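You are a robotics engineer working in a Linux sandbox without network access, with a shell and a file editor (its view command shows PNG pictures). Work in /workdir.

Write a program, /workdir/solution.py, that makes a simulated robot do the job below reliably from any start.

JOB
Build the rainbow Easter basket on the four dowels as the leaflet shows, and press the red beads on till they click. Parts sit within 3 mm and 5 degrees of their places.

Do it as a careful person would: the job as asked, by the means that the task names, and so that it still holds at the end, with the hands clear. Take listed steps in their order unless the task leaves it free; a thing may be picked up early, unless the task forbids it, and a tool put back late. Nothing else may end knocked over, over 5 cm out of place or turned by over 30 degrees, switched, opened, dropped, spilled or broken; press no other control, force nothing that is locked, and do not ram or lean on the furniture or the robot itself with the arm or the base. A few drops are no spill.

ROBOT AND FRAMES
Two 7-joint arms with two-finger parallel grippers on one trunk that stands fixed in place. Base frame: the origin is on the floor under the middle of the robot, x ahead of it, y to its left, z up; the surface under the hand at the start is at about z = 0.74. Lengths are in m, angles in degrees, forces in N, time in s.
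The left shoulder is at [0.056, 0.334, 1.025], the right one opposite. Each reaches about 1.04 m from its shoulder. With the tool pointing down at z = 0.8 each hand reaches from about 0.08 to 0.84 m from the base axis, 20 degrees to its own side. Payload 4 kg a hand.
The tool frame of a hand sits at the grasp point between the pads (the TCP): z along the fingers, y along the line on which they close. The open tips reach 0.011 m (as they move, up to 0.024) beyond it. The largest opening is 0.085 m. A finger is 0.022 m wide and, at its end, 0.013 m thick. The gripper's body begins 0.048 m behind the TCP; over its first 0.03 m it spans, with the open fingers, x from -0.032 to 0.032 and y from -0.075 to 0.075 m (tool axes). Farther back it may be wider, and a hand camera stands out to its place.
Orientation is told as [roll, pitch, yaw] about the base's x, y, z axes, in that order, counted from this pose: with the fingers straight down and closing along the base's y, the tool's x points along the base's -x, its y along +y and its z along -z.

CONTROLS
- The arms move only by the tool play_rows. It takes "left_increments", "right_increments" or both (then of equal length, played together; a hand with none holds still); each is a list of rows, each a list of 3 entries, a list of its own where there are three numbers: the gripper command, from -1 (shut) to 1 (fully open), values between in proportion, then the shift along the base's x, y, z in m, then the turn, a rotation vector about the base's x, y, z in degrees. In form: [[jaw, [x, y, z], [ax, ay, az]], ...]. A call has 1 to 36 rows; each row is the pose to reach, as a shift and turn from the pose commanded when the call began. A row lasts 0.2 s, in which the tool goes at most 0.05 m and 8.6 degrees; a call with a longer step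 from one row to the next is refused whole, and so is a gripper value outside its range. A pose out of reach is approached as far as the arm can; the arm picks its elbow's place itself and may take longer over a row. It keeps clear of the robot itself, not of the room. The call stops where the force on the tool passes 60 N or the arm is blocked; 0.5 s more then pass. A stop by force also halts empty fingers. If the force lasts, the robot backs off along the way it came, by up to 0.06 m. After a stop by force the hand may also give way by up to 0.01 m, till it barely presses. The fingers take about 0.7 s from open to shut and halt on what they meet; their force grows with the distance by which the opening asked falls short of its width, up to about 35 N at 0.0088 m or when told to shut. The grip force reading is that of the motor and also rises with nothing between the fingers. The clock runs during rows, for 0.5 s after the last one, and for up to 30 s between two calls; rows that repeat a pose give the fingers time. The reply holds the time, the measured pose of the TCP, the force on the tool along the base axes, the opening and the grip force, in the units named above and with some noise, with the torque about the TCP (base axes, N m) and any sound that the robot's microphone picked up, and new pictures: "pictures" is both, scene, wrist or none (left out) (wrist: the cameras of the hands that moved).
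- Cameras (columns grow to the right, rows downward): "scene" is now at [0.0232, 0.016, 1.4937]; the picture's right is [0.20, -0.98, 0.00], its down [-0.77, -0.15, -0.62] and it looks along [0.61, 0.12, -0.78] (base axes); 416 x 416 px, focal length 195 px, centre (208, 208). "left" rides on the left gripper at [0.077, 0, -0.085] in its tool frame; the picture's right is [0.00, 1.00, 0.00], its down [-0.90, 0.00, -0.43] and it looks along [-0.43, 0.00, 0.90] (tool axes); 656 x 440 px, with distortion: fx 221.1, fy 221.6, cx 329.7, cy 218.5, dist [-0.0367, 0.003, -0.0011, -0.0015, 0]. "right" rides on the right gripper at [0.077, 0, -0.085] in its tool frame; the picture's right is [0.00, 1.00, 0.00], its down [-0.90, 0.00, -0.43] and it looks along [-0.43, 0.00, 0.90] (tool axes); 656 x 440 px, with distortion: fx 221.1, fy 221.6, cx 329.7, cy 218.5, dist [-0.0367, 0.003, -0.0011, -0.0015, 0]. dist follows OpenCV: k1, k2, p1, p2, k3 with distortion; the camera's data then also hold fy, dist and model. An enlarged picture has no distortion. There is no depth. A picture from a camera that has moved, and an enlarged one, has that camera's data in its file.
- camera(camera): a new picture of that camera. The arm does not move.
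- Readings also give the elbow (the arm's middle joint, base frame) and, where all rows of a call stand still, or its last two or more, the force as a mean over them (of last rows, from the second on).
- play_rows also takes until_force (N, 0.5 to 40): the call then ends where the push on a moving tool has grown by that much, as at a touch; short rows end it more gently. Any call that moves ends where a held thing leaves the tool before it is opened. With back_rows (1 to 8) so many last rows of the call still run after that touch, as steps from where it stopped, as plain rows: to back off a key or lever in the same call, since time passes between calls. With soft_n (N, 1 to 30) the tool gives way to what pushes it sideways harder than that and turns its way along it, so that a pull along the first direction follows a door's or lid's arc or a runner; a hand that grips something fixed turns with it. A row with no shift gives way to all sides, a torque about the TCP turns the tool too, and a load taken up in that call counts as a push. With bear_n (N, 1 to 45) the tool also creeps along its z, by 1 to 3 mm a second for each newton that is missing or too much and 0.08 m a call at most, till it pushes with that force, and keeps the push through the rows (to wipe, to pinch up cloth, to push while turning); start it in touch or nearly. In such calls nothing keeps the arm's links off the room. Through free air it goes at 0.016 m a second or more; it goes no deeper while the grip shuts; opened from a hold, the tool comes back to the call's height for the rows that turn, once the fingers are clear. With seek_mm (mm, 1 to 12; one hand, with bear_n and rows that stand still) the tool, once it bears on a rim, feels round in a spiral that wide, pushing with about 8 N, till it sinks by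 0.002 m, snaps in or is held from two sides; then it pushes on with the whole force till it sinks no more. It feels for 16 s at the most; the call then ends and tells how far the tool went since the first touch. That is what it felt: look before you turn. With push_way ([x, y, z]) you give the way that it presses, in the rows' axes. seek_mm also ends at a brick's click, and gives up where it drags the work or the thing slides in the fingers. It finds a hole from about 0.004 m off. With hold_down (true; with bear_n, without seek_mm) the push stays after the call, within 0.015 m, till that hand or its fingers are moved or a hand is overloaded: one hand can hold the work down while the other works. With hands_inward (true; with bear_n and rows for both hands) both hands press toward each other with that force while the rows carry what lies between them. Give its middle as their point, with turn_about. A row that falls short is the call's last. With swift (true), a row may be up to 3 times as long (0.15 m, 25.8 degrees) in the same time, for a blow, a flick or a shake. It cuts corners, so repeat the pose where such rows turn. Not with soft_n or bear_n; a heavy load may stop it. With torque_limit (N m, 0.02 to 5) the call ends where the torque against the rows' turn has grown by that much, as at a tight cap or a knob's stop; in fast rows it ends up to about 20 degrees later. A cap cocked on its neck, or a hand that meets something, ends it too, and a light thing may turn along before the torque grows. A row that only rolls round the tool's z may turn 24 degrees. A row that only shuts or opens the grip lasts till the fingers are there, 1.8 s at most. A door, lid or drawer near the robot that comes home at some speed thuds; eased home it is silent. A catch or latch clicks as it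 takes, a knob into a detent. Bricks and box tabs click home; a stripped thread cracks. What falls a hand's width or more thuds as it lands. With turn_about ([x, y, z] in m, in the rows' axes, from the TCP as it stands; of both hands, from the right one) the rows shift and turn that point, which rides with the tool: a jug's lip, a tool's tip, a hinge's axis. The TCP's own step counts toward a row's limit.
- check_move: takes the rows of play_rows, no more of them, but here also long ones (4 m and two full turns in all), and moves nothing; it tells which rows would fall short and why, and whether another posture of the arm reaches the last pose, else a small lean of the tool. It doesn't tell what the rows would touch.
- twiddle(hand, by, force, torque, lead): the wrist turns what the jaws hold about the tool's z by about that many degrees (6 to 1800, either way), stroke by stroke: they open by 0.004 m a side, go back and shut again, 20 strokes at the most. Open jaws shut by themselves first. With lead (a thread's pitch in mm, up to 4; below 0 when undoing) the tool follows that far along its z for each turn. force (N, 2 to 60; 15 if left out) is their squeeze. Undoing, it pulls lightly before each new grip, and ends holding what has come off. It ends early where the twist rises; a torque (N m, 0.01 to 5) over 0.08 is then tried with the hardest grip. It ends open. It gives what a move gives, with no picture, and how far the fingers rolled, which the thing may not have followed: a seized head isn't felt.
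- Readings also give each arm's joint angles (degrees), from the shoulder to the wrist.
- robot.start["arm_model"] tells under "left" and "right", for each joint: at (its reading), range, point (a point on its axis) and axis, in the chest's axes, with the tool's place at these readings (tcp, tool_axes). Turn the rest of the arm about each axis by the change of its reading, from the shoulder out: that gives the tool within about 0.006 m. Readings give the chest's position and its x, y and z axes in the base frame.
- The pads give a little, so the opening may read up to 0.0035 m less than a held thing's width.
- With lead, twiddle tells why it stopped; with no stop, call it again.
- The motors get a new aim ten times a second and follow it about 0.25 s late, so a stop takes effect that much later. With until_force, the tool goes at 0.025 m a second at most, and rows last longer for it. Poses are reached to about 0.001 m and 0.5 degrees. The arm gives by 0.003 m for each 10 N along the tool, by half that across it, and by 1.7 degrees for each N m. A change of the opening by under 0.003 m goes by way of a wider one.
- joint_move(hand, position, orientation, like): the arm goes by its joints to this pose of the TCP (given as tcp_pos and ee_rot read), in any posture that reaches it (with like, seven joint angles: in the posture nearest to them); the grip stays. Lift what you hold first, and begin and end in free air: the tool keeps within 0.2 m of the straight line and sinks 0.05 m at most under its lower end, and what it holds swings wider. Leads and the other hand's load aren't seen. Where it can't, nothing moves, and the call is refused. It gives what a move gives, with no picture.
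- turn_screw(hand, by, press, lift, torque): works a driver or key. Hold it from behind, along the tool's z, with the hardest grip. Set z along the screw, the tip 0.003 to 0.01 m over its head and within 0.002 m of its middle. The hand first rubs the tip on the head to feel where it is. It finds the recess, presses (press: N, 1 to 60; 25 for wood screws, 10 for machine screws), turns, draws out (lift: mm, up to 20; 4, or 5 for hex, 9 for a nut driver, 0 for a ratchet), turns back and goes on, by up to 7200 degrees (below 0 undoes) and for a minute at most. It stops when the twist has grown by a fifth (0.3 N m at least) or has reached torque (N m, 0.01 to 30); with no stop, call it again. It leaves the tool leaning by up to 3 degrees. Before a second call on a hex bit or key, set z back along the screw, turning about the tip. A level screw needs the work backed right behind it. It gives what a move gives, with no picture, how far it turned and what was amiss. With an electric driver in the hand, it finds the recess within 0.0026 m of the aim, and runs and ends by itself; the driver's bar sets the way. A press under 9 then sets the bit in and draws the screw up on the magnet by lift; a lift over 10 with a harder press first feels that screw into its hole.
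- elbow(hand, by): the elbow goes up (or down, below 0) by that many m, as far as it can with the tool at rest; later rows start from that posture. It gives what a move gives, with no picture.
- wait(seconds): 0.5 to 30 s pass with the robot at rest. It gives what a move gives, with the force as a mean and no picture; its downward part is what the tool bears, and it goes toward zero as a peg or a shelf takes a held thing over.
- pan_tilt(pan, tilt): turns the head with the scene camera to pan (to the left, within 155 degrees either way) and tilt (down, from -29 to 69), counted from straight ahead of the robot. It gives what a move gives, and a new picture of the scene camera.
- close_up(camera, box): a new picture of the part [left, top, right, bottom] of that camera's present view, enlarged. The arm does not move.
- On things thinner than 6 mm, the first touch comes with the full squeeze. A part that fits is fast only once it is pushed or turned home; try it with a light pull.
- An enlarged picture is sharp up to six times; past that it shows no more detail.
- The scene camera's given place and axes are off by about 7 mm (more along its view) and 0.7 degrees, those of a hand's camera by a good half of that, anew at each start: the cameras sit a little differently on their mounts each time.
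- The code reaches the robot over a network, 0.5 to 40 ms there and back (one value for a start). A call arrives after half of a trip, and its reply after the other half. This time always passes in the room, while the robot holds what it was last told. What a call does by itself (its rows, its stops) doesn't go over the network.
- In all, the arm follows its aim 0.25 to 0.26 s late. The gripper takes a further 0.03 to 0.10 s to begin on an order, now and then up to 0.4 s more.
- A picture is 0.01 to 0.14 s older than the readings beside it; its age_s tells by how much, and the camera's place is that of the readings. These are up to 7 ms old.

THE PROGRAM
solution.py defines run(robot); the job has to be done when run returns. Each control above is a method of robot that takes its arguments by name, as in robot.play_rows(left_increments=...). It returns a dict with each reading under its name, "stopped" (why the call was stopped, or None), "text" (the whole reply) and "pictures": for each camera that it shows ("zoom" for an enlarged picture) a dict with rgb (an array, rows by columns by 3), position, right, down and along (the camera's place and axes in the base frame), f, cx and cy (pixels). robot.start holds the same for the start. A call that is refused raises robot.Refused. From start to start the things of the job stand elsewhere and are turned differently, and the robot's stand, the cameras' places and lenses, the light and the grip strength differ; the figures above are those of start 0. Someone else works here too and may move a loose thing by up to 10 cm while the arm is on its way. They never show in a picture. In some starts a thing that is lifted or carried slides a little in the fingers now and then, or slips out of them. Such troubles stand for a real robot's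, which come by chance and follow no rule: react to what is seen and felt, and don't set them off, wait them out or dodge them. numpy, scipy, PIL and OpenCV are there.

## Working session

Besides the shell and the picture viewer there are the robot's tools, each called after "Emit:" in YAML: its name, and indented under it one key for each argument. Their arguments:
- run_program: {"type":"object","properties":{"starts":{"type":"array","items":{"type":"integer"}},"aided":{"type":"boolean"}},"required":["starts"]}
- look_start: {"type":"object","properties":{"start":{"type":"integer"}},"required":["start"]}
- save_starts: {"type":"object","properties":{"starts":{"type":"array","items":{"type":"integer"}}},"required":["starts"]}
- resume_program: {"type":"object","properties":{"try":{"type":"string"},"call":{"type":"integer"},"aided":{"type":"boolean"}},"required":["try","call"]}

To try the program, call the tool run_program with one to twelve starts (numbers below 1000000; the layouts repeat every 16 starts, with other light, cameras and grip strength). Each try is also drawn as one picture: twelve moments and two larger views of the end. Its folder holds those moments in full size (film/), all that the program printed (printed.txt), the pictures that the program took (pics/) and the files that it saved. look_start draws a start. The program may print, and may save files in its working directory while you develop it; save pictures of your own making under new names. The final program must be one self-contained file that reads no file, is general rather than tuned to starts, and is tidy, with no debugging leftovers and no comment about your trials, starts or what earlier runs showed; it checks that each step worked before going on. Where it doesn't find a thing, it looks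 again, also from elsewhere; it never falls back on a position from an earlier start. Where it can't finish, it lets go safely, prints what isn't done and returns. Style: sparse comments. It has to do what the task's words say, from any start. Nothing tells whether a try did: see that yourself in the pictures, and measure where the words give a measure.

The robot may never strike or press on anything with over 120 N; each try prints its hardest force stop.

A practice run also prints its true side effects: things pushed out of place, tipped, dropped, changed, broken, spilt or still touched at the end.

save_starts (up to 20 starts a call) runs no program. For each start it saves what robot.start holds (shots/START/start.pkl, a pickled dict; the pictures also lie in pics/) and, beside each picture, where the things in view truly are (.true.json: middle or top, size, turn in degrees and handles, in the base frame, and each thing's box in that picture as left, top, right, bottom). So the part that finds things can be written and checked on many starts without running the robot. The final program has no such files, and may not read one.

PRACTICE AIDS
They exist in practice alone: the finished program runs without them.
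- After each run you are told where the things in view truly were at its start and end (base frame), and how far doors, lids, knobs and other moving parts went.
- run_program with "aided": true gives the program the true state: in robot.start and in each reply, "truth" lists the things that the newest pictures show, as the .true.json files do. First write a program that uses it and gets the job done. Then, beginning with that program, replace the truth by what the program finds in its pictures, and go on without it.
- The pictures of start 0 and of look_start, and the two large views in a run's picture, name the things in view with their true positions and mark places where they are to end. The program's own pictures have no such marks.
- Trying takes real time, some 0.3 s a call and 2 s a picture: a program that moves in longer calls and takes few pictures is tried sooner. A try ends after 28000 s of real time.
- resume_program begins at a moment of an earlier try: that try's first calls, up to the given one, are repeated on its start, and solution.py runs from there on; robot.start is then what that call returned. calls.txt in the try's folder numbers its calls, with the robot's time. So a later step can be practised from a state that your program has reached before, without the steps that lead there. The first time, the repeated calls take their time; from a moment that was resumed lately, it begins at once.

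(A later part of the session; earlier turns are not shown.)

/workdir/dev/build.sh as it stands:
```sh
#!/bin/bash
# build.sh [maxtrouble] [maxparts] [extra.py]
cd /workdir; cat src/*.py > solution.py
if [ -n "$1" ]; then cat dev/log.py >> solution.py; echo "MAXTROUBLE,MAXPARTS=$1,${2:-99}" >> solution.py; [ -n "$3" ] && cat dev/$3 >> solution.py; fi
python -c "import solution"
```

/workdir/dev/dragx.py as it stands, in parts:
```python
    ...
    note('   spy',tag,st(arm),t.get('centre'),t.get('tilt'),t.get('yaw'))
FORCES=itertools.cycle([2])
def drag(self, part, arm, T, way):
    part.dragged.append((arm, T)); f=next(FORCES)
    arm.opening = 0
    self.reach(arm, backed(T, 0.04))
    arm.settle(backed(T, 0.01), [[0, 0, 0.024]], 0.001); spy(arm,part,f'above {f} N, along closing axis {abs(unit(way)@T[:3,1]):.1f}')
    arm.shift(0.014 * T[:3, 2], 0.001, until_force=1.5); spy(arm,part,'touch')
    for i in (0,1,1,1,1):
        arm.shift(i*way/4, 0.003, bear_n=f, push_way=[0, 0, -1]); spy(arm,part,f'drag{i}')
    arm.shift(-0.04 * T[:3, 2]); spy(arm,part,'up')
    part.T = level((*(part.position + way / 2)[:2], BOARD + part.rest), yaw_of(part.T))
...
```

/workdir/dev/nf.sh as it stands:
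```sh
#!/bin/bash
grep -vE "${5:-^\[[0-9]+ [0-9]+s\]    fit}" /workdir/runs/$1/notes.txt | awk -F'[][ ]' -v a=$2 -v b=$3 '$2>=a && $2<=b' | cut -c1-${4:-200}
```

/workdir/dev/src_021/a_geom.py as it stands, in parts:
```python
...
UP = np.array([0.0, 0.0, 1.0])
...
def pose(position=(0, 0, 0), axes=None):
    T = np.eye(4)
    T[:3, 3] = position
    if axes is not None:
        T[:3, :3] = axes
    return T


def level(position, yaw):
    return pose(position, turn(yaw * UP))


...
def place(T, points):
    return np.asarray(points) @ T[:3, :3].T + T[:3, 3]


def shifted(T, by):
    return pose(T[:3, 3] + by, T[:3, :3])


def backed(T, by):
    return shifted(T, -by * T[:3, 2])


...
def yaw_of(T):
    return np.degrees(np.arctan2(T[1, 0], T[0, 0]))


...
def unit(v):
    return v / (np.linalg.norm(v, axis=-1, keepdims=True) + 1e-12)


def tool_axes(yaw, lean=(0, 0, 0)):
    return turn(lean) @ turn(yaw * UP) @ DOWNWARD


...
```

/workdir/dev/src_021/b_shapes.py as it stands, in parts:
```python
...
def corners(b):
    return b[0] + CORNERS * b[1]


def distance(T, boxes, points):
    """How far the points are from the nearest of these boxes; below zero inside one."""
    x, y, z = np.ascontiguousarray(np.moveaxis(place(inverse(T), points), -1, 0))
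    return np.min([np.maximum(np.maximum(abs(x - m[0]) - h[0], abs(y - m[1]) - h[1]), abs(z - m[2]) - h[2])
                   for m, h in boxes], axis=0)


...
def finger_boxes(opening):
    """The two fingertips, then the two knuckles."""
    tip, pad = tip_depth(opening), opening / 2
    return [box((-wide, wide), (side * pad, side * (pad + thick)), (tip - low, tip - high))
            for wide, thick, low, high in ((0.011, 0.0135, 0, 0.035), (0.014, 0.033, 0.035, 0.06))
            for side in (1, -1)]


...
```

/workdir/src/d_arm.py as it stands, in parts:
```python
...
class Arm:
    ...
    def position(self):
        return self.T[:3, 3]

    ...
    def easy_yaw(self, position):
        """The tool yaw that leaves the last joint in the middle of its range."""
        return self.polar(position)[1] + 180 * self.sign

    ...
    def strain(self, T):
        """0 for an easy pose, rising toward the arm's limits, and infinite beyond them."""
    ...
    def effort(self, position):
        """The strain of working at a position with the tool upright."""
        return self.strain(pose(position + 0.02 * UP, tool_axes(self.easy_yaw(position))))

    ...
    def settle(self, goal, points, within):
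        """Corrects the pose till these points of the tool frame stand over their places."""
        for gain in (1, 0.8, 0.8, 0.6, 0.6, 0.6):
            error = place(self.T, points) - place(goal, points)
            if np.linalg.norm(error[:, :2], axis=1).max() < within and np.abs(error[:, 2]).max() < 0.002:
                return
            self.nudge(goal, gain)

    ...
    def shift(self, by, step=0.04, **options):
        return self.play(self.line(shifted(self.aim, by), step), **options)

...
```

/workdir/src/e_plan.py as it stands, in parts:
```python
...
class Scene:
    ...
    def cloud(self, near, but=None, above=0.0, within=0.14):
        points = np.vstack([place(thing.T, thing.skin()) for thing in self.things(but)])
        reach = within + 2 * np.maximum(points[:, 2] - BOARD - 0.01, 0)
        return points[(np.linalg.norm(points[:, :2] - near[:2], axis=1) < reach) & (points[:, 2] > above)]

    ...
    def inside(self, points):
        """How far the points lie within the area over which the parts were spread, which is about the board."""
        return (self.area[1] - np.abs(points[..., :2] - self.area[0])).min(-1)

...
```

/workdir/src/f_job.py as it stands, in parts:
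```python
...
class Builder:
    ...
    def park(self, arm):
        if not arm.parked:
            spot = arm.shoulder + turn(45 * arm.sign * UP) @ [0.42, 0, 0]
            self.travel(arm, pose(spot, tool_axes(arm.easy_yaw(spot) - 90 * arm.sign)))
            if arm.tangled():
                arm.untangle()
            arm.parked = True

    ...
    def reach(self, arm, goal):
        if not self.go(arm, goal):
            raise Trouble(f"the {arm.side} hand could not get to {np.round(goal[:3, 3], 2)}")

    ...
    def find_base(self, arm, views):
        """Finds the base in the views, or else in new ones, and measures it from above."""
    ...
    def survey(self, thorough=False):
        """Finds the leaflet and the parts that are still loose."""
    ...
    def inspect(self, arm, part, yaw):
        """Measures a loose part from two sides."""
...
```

```bash
cd /workdir && cat > dev/dragy.py <<'EOF'
def truly(arm,part):
    r=arm.robot.camera(camera=arm.side)
    ts=[t for t in r.get('truth') or [] if t['name']=='basket slat']
    t=min(ts,key=lambda t:np.linalg.norm(part.position-t['centre']))
    part.T=level((*t['centre'][:2],.7525),t['yaw']); return part.position.copy()
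def build(self):
    for arm in self.arms: self.park(arm)
    self.find_base(self.arms[0], [arm.first for arm in self.arms])
    self.survey()
    sc=self.scene
    def free(p): 
        c=sc.cloud(p.position,p,0,1); return min(distance(p.T,p.boxes,c).min(),sc.inside(p.position),distance(p.T,p.boxes,c[c[:,2]>.77]).min()/3)
    part=max((p for p in sc.loose if isinstance(p,Slat)),key=free)
    arm=min(self.arms,key=lambda a:a.effort(part.position))
    self.inspect(arm,part,arm.easy_yaw(part.position)); s=1
    for yaw,lean,f in [(0,0,2),(0,0,6),(0,0,12),(90,0,6),(0,15,2),(0,15,6),(90,15,2),(90,15,6),(90,-15,3),(0,-15,3)]:
      res=[]
      for rep in range(2):
        s=-s; way=s*.012*part.T[:3,1]
        axes=min((tool_axes(yaw_of(part.T)+yaw+k, lean*unit(np.cross(UP,way))) for k in (0,180)),key=lambda A:arm.strain(pose(part.position,A)))
        T=pose(part.position-0.004*unit(way),axes)
        tips = place(T, np.vstack([corners(b) for b in finger_boxes(0)[:2]]))
        lowest = tips[tips[:, 2] < tips[:, 2].min() + 0.001].mean(0)
        T = shifted(T, np.r_[T[:2, 3], .757] - lowest)
        arm.opening=0; self.reach(arm, backed(T, 0.04)); a=truly(arm,part)
        arm.settle(backed(T, 0.006), [[0, 0, 0.024]], 0.001)
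        arm.shift(0.014 * T[:3, 2], 0.001, until_force=1.5)
        arm.shift(0*way, 0.003, bear_n=f, push_way=[0, 0, -1]); p0=arm.position.copy()
        arm.shift(way, 0.003, bear_n=f, push_way=[0, 0, -1]); p1=arm.position.copy(); F=arm.force
        arm.shift(-0.04 * T[:3, 2]); b=truly(arm,part)
        res.append(f"{(b-a)@unit(way)*1e3:.0f}/{(p1-p0)@unit(way)*1e3:.0f} F{-F@unit(way):.1f},{F[2]:.1f}")
      print(yaw,lean,f,res)
Builder.build=build
EOF
dev/build.sh 7 99 dragy.py
```

```text
(no output)
```

Emit:
run_program:
  starts: [124,0]
  aided: true

```text
start 124: the program ran to its end; ended at 254 s after 206 calls; force stops 0; side effects: none; picture: runs/028_start124/film.png
truly, at the start (base frame, m): dowel base middle [0.528, 0.06, 0.794], turned 174.0 degrees; basket slat middle [0.404, 0.044, 0.749], turned -90.0 degrees; basket slat middle [0.553, 0.275, 0.752], turned -88.0 degrees; basket slat middle [0.661, -0.125, 0.752], turned -90.0 degrees; basket slat middle [0.715, 0.275, 0.752], turned -88.0 degrees; basket slat middle [0.495, 0.501, 0.749], turned 0.0 degrees; basket slat middle [0.581, -0.108, 0.752], turned 46.0 degrees; basket slat middle [0.601, 0.304, 0.752], turned -93.0 degrees; basket slat middle [0.736, -0.189, 0.752], turned -53.0 degrees; basket slat middle [0.436, -0.176, 0.752], turned 98.0 degrees; basket slat middle [0.407, 0.256, 0.752], turned -74.0 degrees; basket slat middle [0.568, -0.281, 0.752], turned 51.0 degrees; basket slat middle [0.674, 0.417, 0.752], turned 89.0 degrees; basket hoop middle [0.719, 0.092, 0.792], turned -159.0 degrees; wooden bead middle [0.605, 0.453, 0.757], turned -149.0 degrees; wooden bead middle [0.786, 0.267, 0.749], turned 72.0 degrees
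truly, at the end (base frame, m): dowel base middle [0.528, 0.06, 0.794], turned 174.0 degrees; basket slat middle [0.403, 0.044, 0.749], turned -90.0 degrees; basket slat middle [0.553, 0.275, 0.752], turned -88.0 degrees; basket slat middle [0.661, -0.125, 0.752], turned -90.0 degrees; basket slat middle [0.715, 0.275, 0.752], turned -88.0 degrees; basket slat middle [0.495, 0.501, 0.749], turned 0.0 degrees; basket slat middle [0.581, -0.108, 0.752], turned 46.0 degrees; basket slat middle [0.601, 0.304, 0.752], turned -93.0 degrees; basket slat middle [0.736, -0.189, 0.752], turned -53.0 degrees; basket slat middle [0.436, -0.176, 0.752], turned 98.0 degrees; basket slat middle [0.407, 0.256, 0.752], turned -74.0 degrees; basket slat middle [0.578, -0.276, 0.752], turned 53.0 degrees; basket slat middle [0.674, 0.417, 0.752], turned 89.0 degrees; basket hoop middle [0.719, 0.092, 0.792], turned -159.0 degrees; wooden bead middle [0.605, 0.453, 0.757], turned -149.0 degrees; wooden bead middle [0.493, -0.093, 0.757], turned -26.0 degrees
0 0 2 ['10/12 F0.8,2.8', '11/12 F-0.1,0.3']
0 0 6 ['9/12 F2.0,6.6', '9/9 F2.8,5.9']
0 0 12 ['12/10 F3.8,10.6', '6/6 F4.7,10.7']
90 0 6 ['9/10 F2.2,6.8', '9/10 F3.4,5.2']
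0 15 2 ['8/11 F-0.1,3.2', '8/12 F1.1,2.5']
0 15 6 ['10/10 F2.0,7.1', '9/10 F1.4,5.6']
90 15 2 ['11/12 F1.2,2.6', '9/12 F1.7,2.9']
90 15 6 ['12/11 F1.9,7.2', '10/10 F2.4,4.9']
90 -15 3 ['9/11 F1.4,2.6', '10/11 F1.4,4.1']
0 -15 3 ['8/11 F0.4,3.3', '9/12 F-0.4,2.1']
time 254 calls 206 troubles 0

start 0: the program ran to its end; ended at 164 s after 127 calls; force stops 0; side effects: none; picture: runs/028_start0/film.png
truly, at the start (base frame, m): dowel base middle [0.505, 0.126, 0.794], turned -90.0 degrees; basket slat middle [0.664, -0.252, 0.752], turned 53.0 degrees; basket slat middle [0.555, 0.326, 0.752], turned -88.0 degrees; basket slat middle [0.665, -0.073, 0.752], turned -90.0 degrees; basket slat middle [0.657, 0.242, 0.752], turned -171.0 degrees; basket slat middle [0.467, 0.527, 0.752], turned -147.0 degrees; basket slat middle [0.611, -0.074, 0.752], turned -92.0 degrees; basket slat middle [0.638, 0.519, 0.752], turned 19.0 degrees; basket slat middle [0.719, -0.073, 0.752], turned -88.0 degrees; basket slat middle [0.509, -0.284, 0.752], turned -3.0 degrees; basket slat middle [0.466, 0.321, 0.752], turned 58.0 degrees; basket slat middle [0.542, -0.034, 0.752], turned -59.0 degrees; basket slat middle [0.65, 0.401, 0.752], turned -97.0 degrees; basket hoop middle [0.712, 0.114, 0.792], turned -69.0 degrees; wooden bead middle [0.605, 0.335, 0.757], turned -150.0 degrees; wooden bead middle [0.692, 0.433, 0.757], turned 69.0 degrees
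truly, at the end (base frame, m): dowel base middle [0.505, 0.126, 0.794], turned -90.0 degrees; basket slat middle [0.664, -0.252, 0.752], turned 53.0 degrees; basket slat middle [0.555, 0.326, 0.752], turned -88.0 degrees; basket slat middle [0.677, -0.072, 0.752], turned -89.0 degrees; basket slat middle [0.657, 0.242, 0.752], turned -171.0 degrees; basket slat middle [0.467, 0.527, 0.752], turned -147.0 degrees; basket slat middle [0.611, -0.074, 0.752], turned -92.0 degrees; basket slat middle [0.638, 0.519, 0.752], turned 19.0 degrees; basket slat middle [0.719, -0.073, 0.752], turned -88.0 degrees; basket slat middle [0.509, -0.284, 0.752], turned -3.0 degrees; basket slat middle [0.466, 0.321, 0.752], turned 58.0 degrees; basket slat middle [0.542, -0.034, 0.752], turned -59.0 degrees; basket slat middle [0.65, 0.401, 0.752], turned -97.0 degrees; basket hoop middle [0.712, 0.114, 0.792], turned -69.0 degrees; wooden bead middle [0.605, 0.335, 0.757], turned -150.0 degrees; wooden bead middle [0.402, -0.215, 0.749], turned 175.0 degrees
0 0 2 ['9/11 F0.1,2.0', '10/11 F1.7,2.7']
0 0 6 ['9/10 F3.3,5.1', '12/11 F2.7,6.8']
0 0 12 ['8/6 F5.3,11.4', '11/11 F4.2,11.7']
90 0 6 ['11/10 F3.0,6.1', '10/11 F1.7,6.6']
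Stopped: the right hand could not get to [ 0.68 -0.07  0.82]. Not fitted: 2 purple slat, 2 blue slat, 2 green slat, 2 yellow slat, 2 orange slat, 2 pink slat, 1 white hoop, 4 red bead.
time 164 calls 127 troubles 1
```

```bash
cd /workdir && sed -i 's/FORCES=itertools.cycle(\[2\])/FORCES=itertools.cycle([6])/; s/for i in (0,1,1,1,1):/for i in (1,1,1,1):/' dev/dragx.py && dev/build.sh 7 99 dragx.py
```

```text
(no output)
```

Emit:
run_program:
  starts: [124,134,140,102]
  aided: true

```text
start 124: the program ran to its end; ended at 218 s after 167 calls; force stops 0; side effects: none; picture: runs/029_start124/film.png
truly, at the start (base frame, m): dowel base middle [0.528, 0.06, 0.794], turned 174.0 degrees; basket slat middle [0.404, 0.044, 0.749], turned -90.0 degrees; basket slat middle [0.553, 0.275, 0.752], turned -88.0 degrees; basket slat middle [0.661, -0.125, 0.752], turned -90.0 degrees; basket slat middle [0.715, 0.275, 0.752], turned -88.0 degrees; basket slat middle [0.495, 0.501, 0.749], turned 0.0 degrees; basket slat middle [0.581, -0.108, 0.752], turned 46.0 degrees; basket slat middle [0.601, 0.304, 0.752], turned -93.0 degrees; basket slat middle [0.736, -0.189, 0.752], turned -53.0 degrees; basket slat middle [0.436, -0.176, 0.752], turned 98.0 degrees; basket slat middle [0.407, 0.256, 0.752], turned -74.0 degrees; basket slat middle [0.568, -0.281, 0.752], turned 51.0 degrees; basket slat middle [0.674, 0.417, 0.752], turned 89.0 degrees; basket hoop middle [0.719, 0.092, 0.792], turned -159.0 degrees; wooden bead middle [0.605, 0.453, 0.757], turned -149.0 degrees; wooden bead middle [0.786, 0.267, 0.749], turned 72.0 degrees
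truly, at the end (base frame, m): dowel base middle [0.528, 0.06, 0.794], turned 174.0 degrees; basket slat middle [0.404, 0.044, 0.749], turned -90.0 degrees; basket slat middle [0.553, 0.275, 0.752], turned -88.0 degrees; basket slat middle [0.661, -0.125, 0.752], turned -90.0 degrees; basket slat middle [0.715, 0.275, 0.752], turned -88.0 degrees; basket slat middle [0.496, 0.507, 0.749], turned 0.0 degrees; basket slat middle [0.581, -0.108, 0.752], turned 46.0 degrees; basket slat middle [0.601, 0.304, 0.752], turned -93.0 degrees; basket slat middle [0.736, -0.189, 0.752], turned -53.0 degrees; basket slat middle [0.436, -0.176, 0.752], turned 98.0 degrees; basket slat middle [0.42, 0.259, 0.752], turned -71.0 degrees; basket slat middle [0.568, -0.281, 0.752], turned 51.0 degrees; basket slat middle [0.674, 0.417, 0.752], turned 89.0 degrees; basket hoop middle [0.719, 0.092, 0.792], turned -159.0 degrees; wooden bead middle [0.493, -0.093, 0.757], turned -26.0 degrees; blue t-shirt middle [0.51, -0.638, 0.763]
purple slat [0.4033 0.0441 0.7483] y89.9 rp[-35.1  -0.1]
   -> [0.4044 0.0437 0.7491] y90.0 rp[-42.6   0.1]
purple slat [0.4044 0.0437 0.7491] y90.0 rp[-42.6   0.1]
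   -> [0.4037 0.0446 0.7497] y90.0 rp[-37.   -0.1]
green slat [0.4947 0.5004 0.7488] y0.0 rp[-38.9  -0.1]
   -> [0.4955 0.5062 0.7485] y-0.0 rp[-90.    0.2]
orange slat [0.4072 0.2554 0.7513] y105.6 rp[-14.2   4.2]
   -> [0.42   0.2589 0.7525] y108.6 rp[ 0. -0.]
time 218 calls 167 troubles 0

start 134: the program ran to its end; ended at 171 s after 120 calls; force stops 0; side effects: none; picture: runs/029_start134/film.png
truly, at the start (base frame, m): dowel base middle [0.417, 0.206, 0.794], turned -173.0 degrees; basket slat middle [0.471, -0.027, 0.752], turned -84.0 degrees; basket slat middle [0.411, 0.542, 0.752], turned -176.0 degrees; basket slat middle [0.611, -0.025, 0.752], turned -90.0 degrees; basket slat middle [0.637, 0.52, 0.752], turned 8.0 degrees; basket slat middle [0.395, 0.375, 0.752], turned -92.0 degrees; basket slat middle [0.744, 0.086, 0.744], turned -78.0 degrees; basket slat middle [0.676, 0.325, 0.752], turned -114.0 degrees; basket slat middle [0.662, -0.048, 0.752], turned -92.0 degrees; basket slat middle [0.353, -0.154, 0.75], turned 85.0 degrees; basket slat middle [0.449, 0.375, 0.752], turned -90.0 degrees; basket slat middle [0.536, -0.213, 0.752], turned -156.0 degrees; basket slat middle [0.707, 0.46, 0.752], turned -178.0 degrees; basket hoop middle [0.625, 0.175, 0.792], turned -90.0 degrees; wooden bead middle [0.564, 0.435, 0.757], turned -41.0 degrees; wooden bead middle [0.441, 0.478, 0.757], turned -140.0 degrees
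truly, at the end (base frame, m): dowel base middle [0.417, 0.206, 0.794], turned -173.0 degrees; basket slat middle [0.471, -0.027, 0.752], turned -84.0 degrees; basket slat middle [0.411, 0.542, 0.752], turned -176.0 degrees; basket slat middle [0.611, -0.025, 0.752], turned -90.0 degrees; basket slat middle [0.637, 0.52, 0.752], turned 8.0 degrees; basket slat middle [0.395, 0.375, 0.752], turned -92.0 degrees; basket slat middle [0.744, 0.086, 0.744], turned -78.0 degrees; basket slat middle [0.676, 0.325, 0.752], turned -114.0 degrees; basket slat middle [0.662, -0.048, 0.752], turned -92.0 degrees; basket slat middle [0.348, -0.155, 0.744], turned 90.0 degrees; basket slat middle [0.449, 0.375, 0.752], turned -90.0 degrees; basket slat middle [0.536, -0.213, 0.752], turned -156.0 degrees; basket slat middle [0.707, 0.46, 0.752], turned -178.0 degrees; basket hoop middle [0.625, 0.175, 0.792], turned -90.0 degrees; wooden bead middle [0.564, 0.435, 0.757], turned -41.0 degrees; wooden bead middle [0.441, 0.478, 0.757], turned -140.0 degrees
orange slat [ 0.3521 -0.1548  0.7499] y85.0 rp[-21.7  -2.2]
   -> [ 0.3477 -0.1553  0.7445] y-90.2 rp[ 0. -0.]
time 171 calls 120 troubles 0

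start 140: the program ran to its end; ended at 198 s after 155 calls; force stops 0; side effects: none; picture: runs/029_start140/film.png
truly, at the start (base frame, m): dowel base middle [0.528, 0.06, 0.794], turned 174.0 degrees; basket slat middle [0.404, 0.044, 0.749], turned -90.0 degrees; basket slat middle [0.553, 0.275, 0.752], turned -88.0 degrees; basket slat middle [0.661, -0.125, 0.752], turned -90.0 degrees; basket slat middle [0.715, 0.275, 0.752], turned -88.0 degrees; basket slat middle [0.495, 0.501, 0.749], turned 0.0 degrees; basket slat middle [0.581, -0.108, 0.752], turned 46.0 degrees; basket slat middle [0.601, 0.304, 0.752], turned -93.0 degrees; basket slat middle [0.736, -0.189, 0.752], turned -53.0 degrees; basket slat middle [0.436, -0.176, 0.752], turned 98.0 degrees; basket slat middle [0.407, 0.256, 0.752], turned -74.0 degrees; basket slat middle [0.568, -0.281, 0.752], turned 51.0 degrees; basket slat middle [0.674, 0.417, 0.752], turned 89.0 degrees; basket hoop middle [0.719, 0.092, 0.792], turned -159.0 degrees; wooden bead middle [0.605, 0.453, 0.757], turned -149.0 degrees; wooden bead middle [0.786, 0.267, 0.749], turned 72.0 degrees
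truly, at the end (base frame, m): dowel base middle [0.528, 0.06, 0.794], turned 174.0 degrees; basket slat middle [0.413, 0.045, 0.752], turned -90.0 degrees; basket slat middle [0.553, 0.275, 0.752], turned -88.0 degrees; basket slat middle [0.661, -0.125, 0.752], turned -90.0 degrees; basket slat middle [0.715, 0.275, 0.752], turned -88.0 degrees; basket slat middle [0.496, 0.491, 0.752], turned 0.0 degrees; basket slat middle [0.581, -0.108, 0.752], turned 46.0 degrees; basket slat middle [0.601, 0.304, 0.752], turned -93.0 degrees; basket slat middle [0.736, -0.189, 0.752], turned -53.0 degrees; basket slat middle [0.436, -0.176, 0.752], turned 98.0 degrees; basket slat middle [0.421, 0.258, 0.752], turned -71.0 degrees; basket slat middle [0.568, -0.281, 0.752], turned 51.0 degrees; basket slat middle [0.674, 0.417, 0.752], turned 89.0 degrees; basket hoop middle [0.719, 0.092, 0.792], turned -159.0 degrees; wooden bead middle [0.493, -0.093, 0.757], turned -26.0 degrees; blue t-shirt middle [0.51, -0.638, 0.763]
purple slat [0.4033 0.0449 0.7485] y89.9 rp[-36.6  -0.1]
   -> [0.4131 0.046  0.7525] y90.0 rp[ 0. -0.]
green slat [0.4943 0.5013 0.7487] y-0.0 rp[-37.9  -0.1]
   -> [0.4953 0.4918 0.7525] y-0.1 rp[ 0. -0.]
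orange slat [0.407  0.2563 0.7512] y105.6 rp[-13.8   4.2]
   -> [0.4205 0.2587 0.7525] y109.4 rp[ 0. -0.]
time 198 calls 155 troubles 0

start 102: the program ran to its end; ended at 149 s after 98 calls; force stops 0; side effects: none; picture: runs/029_start102/film.png
truly, at the start (base frame, m): dowel base middle [0.417, 0.206, 0.794], turned -173.0 degrees; basket slat middle [0.471, -0.027, 0.752], turned -84.0 degrees; basket slat middle [0.411, 0.542, 0.752], turned -176.0 degrees; basket slat middle [0.611, -0.025, 0.752], turned -90.0 degrees; basket slat middle [0.637, 0.52, 0.752], turned 8.0 degrees; basket slat middle [0.395, 0.375, 0.752], turned -92.0 degrees; basket slat middle [0.744, 0.086, 0.744], turned -78.0 degrees; basket slat middle [0.676, 0.325, 0.752], turned -114.0 degrees; basket slat middle [0.662, -0.048, 0.752], turned -92.0 degrees; basket slat middle [0.353, -0.154, 0.75], turned 85.0 degrees; basket slat middle [0.449, 0.375, 0.752], turned -90.0 degrees; basket slat middle [0.536, -0.213, 0.752], turned -156.0 degrees; basket slat middle [0.707, 0.46, 0.752], turned -178.0 degrees; basket hoop middle [0.625, 0.175, 0.792], turned -90.0 degrees; wooden bead middle [0.564, 0.435, 0.757], turned -41.0 degrees; wooden bead middle [0.441, 0.478, 0.757], turned -140.0 degrees
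truly, at the end (base frame, m): dowel base middle [0.417, 0.206, 0.794], turned -173.0 degrees; basket slat middle [0.471, -0.027, 0.752], turned -84.0 degrees; basket slat middle [0.411, 0.542, 0.752], turned -176.0 degrees; basket slat middle [0.611, -0.025, 0.752], turned -90.0 degrees; basket slat middle [0.637, 0.52, 0.752], turned 8.0 degrees; basket slat middle [0.395, 0.375, 0.752], turned -92.0 degrees; basket slat middle [0.744, 0.086, 0.744], turned -78.0 degrees; basket slat middle [0.676, 0.325, 0.752], turned -114.0 degrees; basket slat middle [0.662, -0.048, 0.752], turned -92.0 degrees; basket slat middle [0.361, -0.155, 0.752], turned 81.0 degrees; basket slat middle [0.449, 0.375, 0.752], turned -90.0 degrees; basket slat middle [0.536, -0.213, 0.752], turned -156.0 degrees; basket slat middle [0.707, 0.46, 0.752], turned -178.0 degrees; basket hoop middle [0.625, 0.175, 0.792], turned -90.0 degrees; wooden bead middle [0.564, 0.435, 0.757], turned -41.0 degrees; wooden bead middle [0.441, 0.478, 0.757], turned -140.0 degrees
orange slat [ 0.3528 -0.1548  0.7505] y84.9 rp[-21.7  -2. ]
   -> [ 0.3606 -0.1554  0.7525] y80.6 rp[ 0. -0.]
time 149 calls 98 troubles 0
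```

```bash
cd /workdir && grep -hE "spy" runs/029_start1*/notes.txt | cut -c1-200 | sed -E 's/^\[[0-9]+ [0-9]+s\] +spy //; s/ w0\.0[0-9]*//'
```

```text
above 6 N, along closing axis 0.0 right at [ 0.3562 -0.1152  0.7943] F[-0.1 -0.2  1. ] [0.353, -0.154, 0.75] 22 85.0
touch right at [ 0.3566 -0.1148  0.7818] F[-0.5  0.3  0.4] [0.351, -0.154, 0.75] 16 85.0
drag1 right at [ 0.3602 -0.1156  0.7809] F[-2.5  0.2  8.9] [0.352, -0.155, 0.752] 0 85.0
drag1 right at [ 0.3657 -0.1158  0.7807] F[-1.9  0.3  5.2] [0.355, -0.155, 0.752] 0 85.0
drag1 right at [ 0.3702 -0.1159  0.7808] F[-3.7 -0.3  8.3] [0.358, -0.155, 0.752] 0 83.0
drag1 right at [ 0.3757 -0.1166  0.7807] F[-1.4  0.7  4.5] [0.361, -0.155, 0.752] 0 81.0
up right at [ 0.3761 -0.117   0.8187] F[-0.4  0.   0.4] [0.361, -0.155, 0.752] 0 81.0
above 6 N, along closing axis 0.0 left at [0.4038 0.045  0.7907] F[ 0.4 -0.8  0.6] [0.404, 0.044, 0.749] 36 -90.0
touch left at [0.4034 0.0442 0.7817] F[0.3 0.4 0.2] [0.404, 0.044, 0.749] 35 -90.0
drag1 left at [0.4091 0.0433 0.781 ] F[-1.9  0.9  4.9] [0.404, 0.044, 0.752] 0 -90.0
drag1 left at [0.4124 0.0428 0.7808] F[-4.3  0.8  7.1] [0.406, 0.043, 0.752] 0 -90.0
drag1 left at [0.418  0.0425 0.7809] F[-2.9  0.   6.9] [0.406, 0.043, 0.752] 0 -90.0
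drag1 left at [0.4235 0.0431 0.781 ] F[-2.5 -0.6  7.2] [0.407, 0.044, 0.753] 1 -90.0
up left at [0.4234 0.0434 0.8188] F[-0.1  0.3 -0.6] [0.405, 0.044, 0.749] 41 -90.0
above 6 N, along closing axis 1.0 right at [0.4036 0.0558 0.7928] F[-0.5  0.1 -0.4] [0.405, 0.044, 0.749] 41 -90.0
touch right at [0.4044 0.0566 0.7813] F[ 0.  -0.3  0. ] [0.402, 0.044, 0.748] 30 -90.0
drag1 right at [0.4102 0.0561 0.7808] F[-1.2 -1.6  7.6] [0.403, 0.044, 0.752] 2 -90.0
drag1 right at [0.4138 0.0573 0.7805] F[-2.8  0.7  5.5] [0.406, 0.045, 0.752] 0 -90.0
drag1 right at [0.4176 0.0576 0.7808] F[-3.   1.2  6.1] [0.406, 0.045, 0.752] 0 -90.0
drag1 right at [0.4248 0.0571 0.7813] F[0.4 1.3 6.3] [0.41, 0.045, 0.756] 26 -90.0
up right at [0.4263 0.0547 0.8171] F[ 0.9 -0.1 -0.2] [0.404, 0.044, 0.749] 37 -90.0
above 6 N, along closing axis 1.0 left at [0.495  0.4997 0.7934] F[-0.1  0.9 -0.4] [0.495, 0.501, 0.749] 39 0.0
touch left at [0.4963 0.5001 0.7808] F[-0.4  0.3  1.5] [0.495, 0.501, 0.749] 37 0.0
drag1 left at [0.4965 0.4948 0.7805] F[-1.  -0.2  4.7] [0.495, 0.5, 0.752] 4 0.0
drag1 left at [0.4966 0.492  0.7809] F[-0.5  1.7  5.5] [0.495, 0.499, 0.752] 0 0.0
drag1 left at [0.4969 0.4884 0.7808] F[-1.   4.3  6.8] [0.495, 0.499, 0.752] 0 0.0
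drag1 left at [0.4973 0.4818 0.7815] F[0.3 2.1 7.5] [0.496, 0.495, 0.754] 14 0.0
up left at [0.4964 0.4798 0.8172] F[ 0.   0.6 -0.6] [0.496, 0.507, 0.749] 90 0.0
above 6 N, along closing axis 0.0 left at [0.418  0.2172 0.7966] F[-0.4 -0.2 -0.6] [0.407, 0.256, 0.752] 16 -74.0
touch left at [0.4189 0.2164 0.7829] F[ 0.   0.1 -1.3] [0.408, 0.256, 0.752] 6 -74.0
drag1 left at [0.4229 0.2174 0.7809] F[-2.5 -1.5  6.6] [0.41, 0.256, 0.752] 0 -74.0
drag1 left at [0.428  0.2186 0.7806] F[-2.4  0.   4.7] [0.415, 0.258, 0.752] 0 -74.0
drag1 left at [0.433  0.22   0.7809] F[-1.8 -2.3  5.1] [0.419, 0.259, 0.752] 0 -73.0
drag1 left at [0.4374 0.2213 0.7808] F[-2.9 -1.6  7. ] [0.42, 0.259, 0.752] 0 -71.0
up left at [0.437  0.2201 0.8184] F[-0.1  0.   0.3] [0.42, 0.259, 0.752] 0 -71.0
above 6 N, along closing axis 0.0 right at [ 0.3548 -0.1154  0.7942] F[-0.4  0.   0.5] [0.353, -0.154, 0.75] 22 85.0
touch right at [ 0.3555 -0.1145  0.7814] F[ 0.1 -0.1  0.8] [0.346, -0.155, 0.744] 0 90.0
drag1 right at [ 0.3597 -0.1159  0.7769] F[ 0.6 -0.5  0.8] [0.346, -0.155, 0.744] 0 90.0
drag1 right at [ 0.3648 -0.1156  0.7728] F[ 0.  -0.7 -0.1] [0.346, -0.155, 0.744] 0 90.0
drag1 right at [ 0.3701 -0.1154  0.7719] F[-1.4  0.8  7.5] [0.35, -0.155, 0.749] 35 90.0
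drag1 right at [ 0.3728 -0.1158  0.7719] F[-3.9  0.5  6.7] [0.348, -0.155, 0.744] 0 90.0
up right at [ 0.3755 -0.117   0.8088] F[-0.1 -0.6  0.4] [0.348, -0.155, 0.744] 0 90.0
above 6 N, along closing axis 1.0 right at [0.4032 0.0567 0.791 ] F[-0.6  0.4  0.3] [0.404, 0.044, 0.749] 36 -90.0
touch right at [0.4026 0.0561 0.7811] F[ 0.5 -0.6  0.1] [0.403, 0.045, 0.749] 33 -90.0
drag1 right at [0.4088 0.0569 0.7803] F[-0.8 -1.6  8.1] [0.404, 0.045, 0.752] 4 -90.0
drag1 right at [0.4116 0.0573 0.7806] F[-2.9 -0.2  6.9] [0.406, 0.046, 0.752] 1 -90.0
drag1 right at [0.416  0.0573 0.7805] F[-2.9  0.   7.4] [0.408, 0.046, 0.752] 0 -90.0
drag1 right at [0.4214 0.0574 0.7807] F[-2.4 -0.4  6.1] [0.413, 0.046, 0.752] 0 -90.0
up right at [0.4229 0.0567 0.8171] F[ 0.9  0.2 -0.4] [0.413, 0.045, 0.752] 0 -90.0
above 6 N, along closing axis 1.0 left at [0.4942 0.5011 0.7918] F[-0.3  0.7 -0.7] [0.495, 0.501, 0.749] 39 0.0
touch left at [0.495  0.5011 0.7814] F[-0.4 -0.6 -0.9] [0.495, 0.501, 0.749] 39 0.0
drag1 left at [0.495  0.4955 0.7808] F[-1.3 -1.9  6.9] [0.495, 0.5, 0.752] 10 0.0
drag1 left at [0.4951 0.4932 0.7809] F[-0.7  3.1  5.2] [0.495, 0.499, 0.752] 0 0.0
drag1 left at [0.496  0.4881 0.7807] F[0.  2.9 6.8] [0.496, 0.495, 0.752] 0 0.0
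drag1 left at [0.4956 0.4826 0.7807] F[0.8 2.7 4. ] [0.496, 0.491, 0.752] 0 0.0
up left at [0.495  0.4812 0.8175] F[0.2 0.4 1.2] [0.496, 0.491, 0.752] 0 0.0
above 6 N, along closing axis 0.0 left at [0.4171 0.2177 0.7947] F[-1.1  0.9  0.1] [0.407, 0.256, 0.752] 16 -74.0
touch left at [0.418  0.2185 0.782 ] F[0.3 0.4 0.3] [0.408, 0.256, 0.752] 4 -74.0
drag1 left at [0.4216 0.2187 0.781 ] F[-3.8 -0.7  8. ] [0.412, 0.256, 0.752] 0 -74.0
drag1 left at [0.4268 0.2199 0.7809] F[-2.5 -1.   6. ] [0.417, 0.257, 0.752] 0 -74.0
drag1 left at [0.4314 0.2214 0.7809] F[-2.1 -0.9  5.9] [0.419, 0.258, 0.752] 0 -73.0
drag1 left at [0.4363 0.2228 0.7808] F[-2.5 -1.1  4.4] [0.421, 0.258, 0.752] 0 -71.0
up left at [0.437  0.2244 0.8173] F[-0.6 -0.5  0.3] [0.421, 0.258, 0.752] 0 -71.0
```

```bash
cd /workdir && dev/nf.sh 021_start140 84 200 170 | head -40; echo; dev/nf.sh 021_start138 225 400 170 | head -60
```

```text
[84 136s] drag purple slat right at [0.4033 0.057  0.7818] lean[ 0. -0.] way [ 0.02 -0.    0.  ] 0.6s
[88 150s] shift right at [0.4021 0.0562 0.7813] F[-0.5 -0.7  0.4] w0.0001 by [ 0.     0.    -0.014]
[89 152s] shift right at [0.422  0.0564 0.7792] F[ 0.  -0.4  0.8] w0.0001 by [ 0.02 -0.    0.  ]
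[90 153s] ====== purple 1
[90 153s] grasp purple slat [0.4233 0.045  0.7487] y89.9 rp[-34.9  -0.1] left direct=False lean[  0. -10.] off0.025 bite1.7 room5 span0.0201 tw-50 6.2s
[113 191s] hunt False purple slat [0.4233 0.045  0.7487] y89.9 rp[-34.9  -0.1] 7.7s
[113 191s] TROUBLE in inspect the purple slat is not where it was seen
[133 225s] survey 16 parts leaflet [0.8489 0.0365 0.74  ] 10.3s pu[0.395 0.045] bl[ 0.661 -0.125] bl[0.713 0.275] gr[0.495 0.501] gr[ 0.581 -0.107] ye[ 0.737 -0.189] ye[0
[133 225s] ====== purple 1
[133 225s] grasp purple slat [0.3949 0.0445 0.752 ] y88.0 rp[ 0. -0.] left direct=True lean[ 0. -0.] off0.012 bite3.0 room14 span0.0180 tw-53 4.1s
[141 251s] grasp purple slat [0.3908 0.0426 0.7445] y89.9 rp[ 0. -0.] right direct=False lean[12. -0.] off-0.051 bite1.2 room9 span0.0180 tw43 4.0s
[149 269s] shift right at [0.3899 0.0887 0.7735] F[0.1 0.1 0.6] w0.0273 by [ 0.      0.0024 -0.0114]
[153 273s] shift right at [0.3796 0.0882 0.7678] F[0.5 0.7 0.6] w0.0273 by [-0.     -0.     -0.0004]
[156 277s] pick True right at [0.3798 0.0885 0.8106] F[ 0.1 -0.5 -0.6] w0.018 hold z 0.0130 planned 0.0124
[156 277s] free_spot [0.4839 0.2997 0.7758] lean[12. -0.] 2.0s
[158 287s] shift right at [0.4845 0.2991 0.7757] F[ 0.1 -0.1 -0.5] w0.018 by [-0.     -0.     -0.0269]
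[161 291s] lay_down right at [0.4851 0.292  0.8133] F[ 0.2 -0.5 -0.6] w0.0291
[161 291s] ====== purple 1
[161 291s] grasp purple slat [0.4845 0.2525 0.7525] y90.3 rp[ 0. -0.] left direct=True lean[ 0. -0.] off0.000 bite3.5 room14 span0.0180 tw-79 0.3s
[168 305s] grasp purple slat [0.4842 0.253  0.7525] y90.4 rp[ 0. -0.] left direct=True lean[ 0. -0.] off0.000 bite3.5 room14 span0.0180 tw-79 0.2s
[175 314s] shift left at [0.4833 0.2518 0.7745] F[-0.5 -0.8  0.6] w0.0322 by [ 0.     -0.     -0.0131]
[178 318s] pick True left at [0.4839 0.2508 0.8159] F[0.4 0.5 0.1] w0.018 hold z 0.0220 planned 0.0209
[182 324s] line_up True left at [0.5821 0.0539 0.8682] F[ 0.5 -0.3  0.9] w0.018 base [0.5272 0.0603 0.7673] y-6.2 rp[ 0. -0.] err[ 0.2  0.2 74.3] tw-68 lean[ 0.3 -0. ]
[183 327s] sink left -1.5 left at [0.5829 0.0527 0.8554] F[-1.9 -0.5 -0.6] w0.018
[185 330s] sink left 0.8 left at [0.5827 0.0535 0.7987] F[-0.2  0.1 -0.3] w0.018
[186 332s] sink left 1.7 left at [0.5825 0.0534 0.7946] F[-0.3  0.6 -0.3] w0.018
[188 335s] seat True
[190 336s] ====== blue 2
[190 336s] grasp blue slat [0.7129 0.2745 0.752 ] y92.0 rp[ 0. -0.] left direct=True lean[ 0. -0.] off0.000 bite3.0 room14 span0.0180 tw-83 0.1s
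[196 343s] grasp blue slat [0.7148 0.2756 0.7525] y91.9 rp[ 0. -0.] left direct=True lean[ 0. -0.] off0.000 bite3.5 room14 span0.0180 tw-83 0.1s

[225 313s] drag yellow slat left at [0.6625 0.3272 0.7814] lean[ 0. -0.] way [-0.0198 -0.0026  0.    ] 0.5s
[228 322s] shift left at [0.6623 0.3273 0.777 ] F[ 0.  -0.1 -0.3] w0.0 by [ 0.     0.    -0.014]
[229 324s] shift left at [0.6431 0.3249 0.7719] F[0.4 0.4 1.2] w0.0 by [-0.0198 -0.0026  0.    ]
[230 325s] ====== yellow 6
[230 325s] grasp yellow slat [0.6427 0.3247 0.7505] y97.4 rp[12.1 -3.2] left direct=False lean[ 2. 10.] off-0.025 bite1.9 room14 span0.0183 tw-78 4.9s
[252 355s] hunt False yellow slat [0.6427 0.3247 0.7505] y97.4 rp[12.1 -3.2] 3.5s
[252 355s] TROUBLE in inspect the yellow slat is not where it was seen
[269 384s] survey 11 parts leaflet [0.7442 0.2291 0.74  ] 5.7s ye[ 0.654 -0.157] ye[0.69  0.283] or[0.406 0.331] or[ 0.414 -0.287] pi[0.566 0.329] pi[ 0.564 -0.235] wh[0.
[269 384s] ====== yellow 6
[269 384s] grasp yellow slat [ 0.6542 -0.1569  0.752 ] y88.0 rp[ 0. -0.] right direct=True lean[ 0. -0.] off0.000 bite3.0 room14 span0.0180 tw72 0.8s
[275 398s] drag yellow slat right at [ 0.6547 -0.1576  0.7825] lean[ 0. -0.] way [-0.02    0.0003  0.    ] 0.3s
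[278 406s] shift right at [ 0.6541 -0.1573  0.7816] F[0.  0.1 0.8] w0.0 by [ 0.     0.    -0.014]
[279 408s] shift right at [ 0.6343 -0.1572  0.781 ] F[-0.2 -0.1  1.6] w0.0 by [-0.02    0.0003  0.    ]
[280 409s] ====== yellow 6
[280 409s] grasp yellow slat [ 0.6347 -0.1573  0.7494] y89.1 rp[36.5 -0.2] right direct=False lean[ 0. 10.] off-0.006 bite3.1 room14 span0.0201 tw73 3.8s
[286 420s] grasp NONE yellow slat [ 0.6528 -0.1559  0.7425] y88.9 rp[64.9  0.1] 1.6s
[286 420s] drag yellow slat right at [ 0.6528 -0.1559  0.7768] lean[ 0. -0.] way [0.0005 0.025  0.    ] 0.3s
[289 428s] shift right at [ 0.654  -0.1568  0.7807] F[ 0.2 -1.  -0.6] w0.0 by [ 0.     0.    -0.014]
[290 430s] shift right at [ 0.6541 -0.1317  0.7799] F[ 1.6 -1.2  3.2] w0.0 by [0.0005 0.025  0.    ]
[291 431s] ====== yellow 6
[291 431s] grasp NONE yellow slat [ 0.6533 -0.1309  0.7425] y88.9 rp[64.9  0.1] 2.5s
[312 461s] hunt True yellow slat [ 0.6561 -0.1562  0.7487] y89.1 rp[32.9 -0.1] 3.1s
[312 461s] grasp yellow slat [ 0.6561 -0.1562  0.7487] y89.1 rp[32.9 -0.1] right direct=False lean[0. 5.] off0.000 bite1.0 room14 span0.0201 tw73 3.5s
[318 478s] shift right at [ 0.6571 -0.1562  0.7717] F[-0.4 -0.6  0.1] w0.0338 by [-0.001   0.0001 -0.0112]
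[319 479s] TROUBLE in pick the fingers missed the yellow slat
[357 534s] survey 11 parts leaflet [0.7455 0.2236 0.74  ] 12.0s ye[ 0.67  -0.156] ye[0.69  0.282] or[0.406 0.334] or[ 0.412 -0.286] pi[0.568 0.33 ] pi[ 0.564 -0.234] wh[0
[357 534s] ====== yellow 6
[357 534s] grasp yellow slat [ 0.6695 -0.1564  0.752 ] y88.0 rp[ 0. -0.] right direct=True lean[ 0. -0.] off0.000 bite3.0 room14 span0.0180 tw-108 1.0s
[363 548s] grasp yellow slat [ 0.6714 -0.1553  0.7445] y88.5 rp[ 0. -0.] right direct=False lean[12. -0.] off-0.051 bite1.2 room9 span0.0180 tw74 3.1s
[369 562s] shift right at [ 0.6719 -0.1102  0.7733] F[ 0.2 -0.1  0. ] w0.0273 by [ 0.0001  0.0023 -0.0108]
[372 566s] shift right at [ 0.6788 -0.1113  0.7666] F[-0.1  0.  -0.5] w0.0273 by [-0.     -0.     -0.0006]
[375 569s] pick True right at [ 0.6782 -0.1108  0.8093] F[-0.3  0.8 -1. ] w0.018 hold z 0.0118 planned 0.0124
[375 569s] free_spot [ 0.5661 -0.1097  0.7746] lean[ -0. -12.] 2.9s
[376 572s]    reply: stopped in row 1 (right hand): the held thing left the tool
[376 572s] TROUBLE in travel the yellow slat slipped out of the fingers
```

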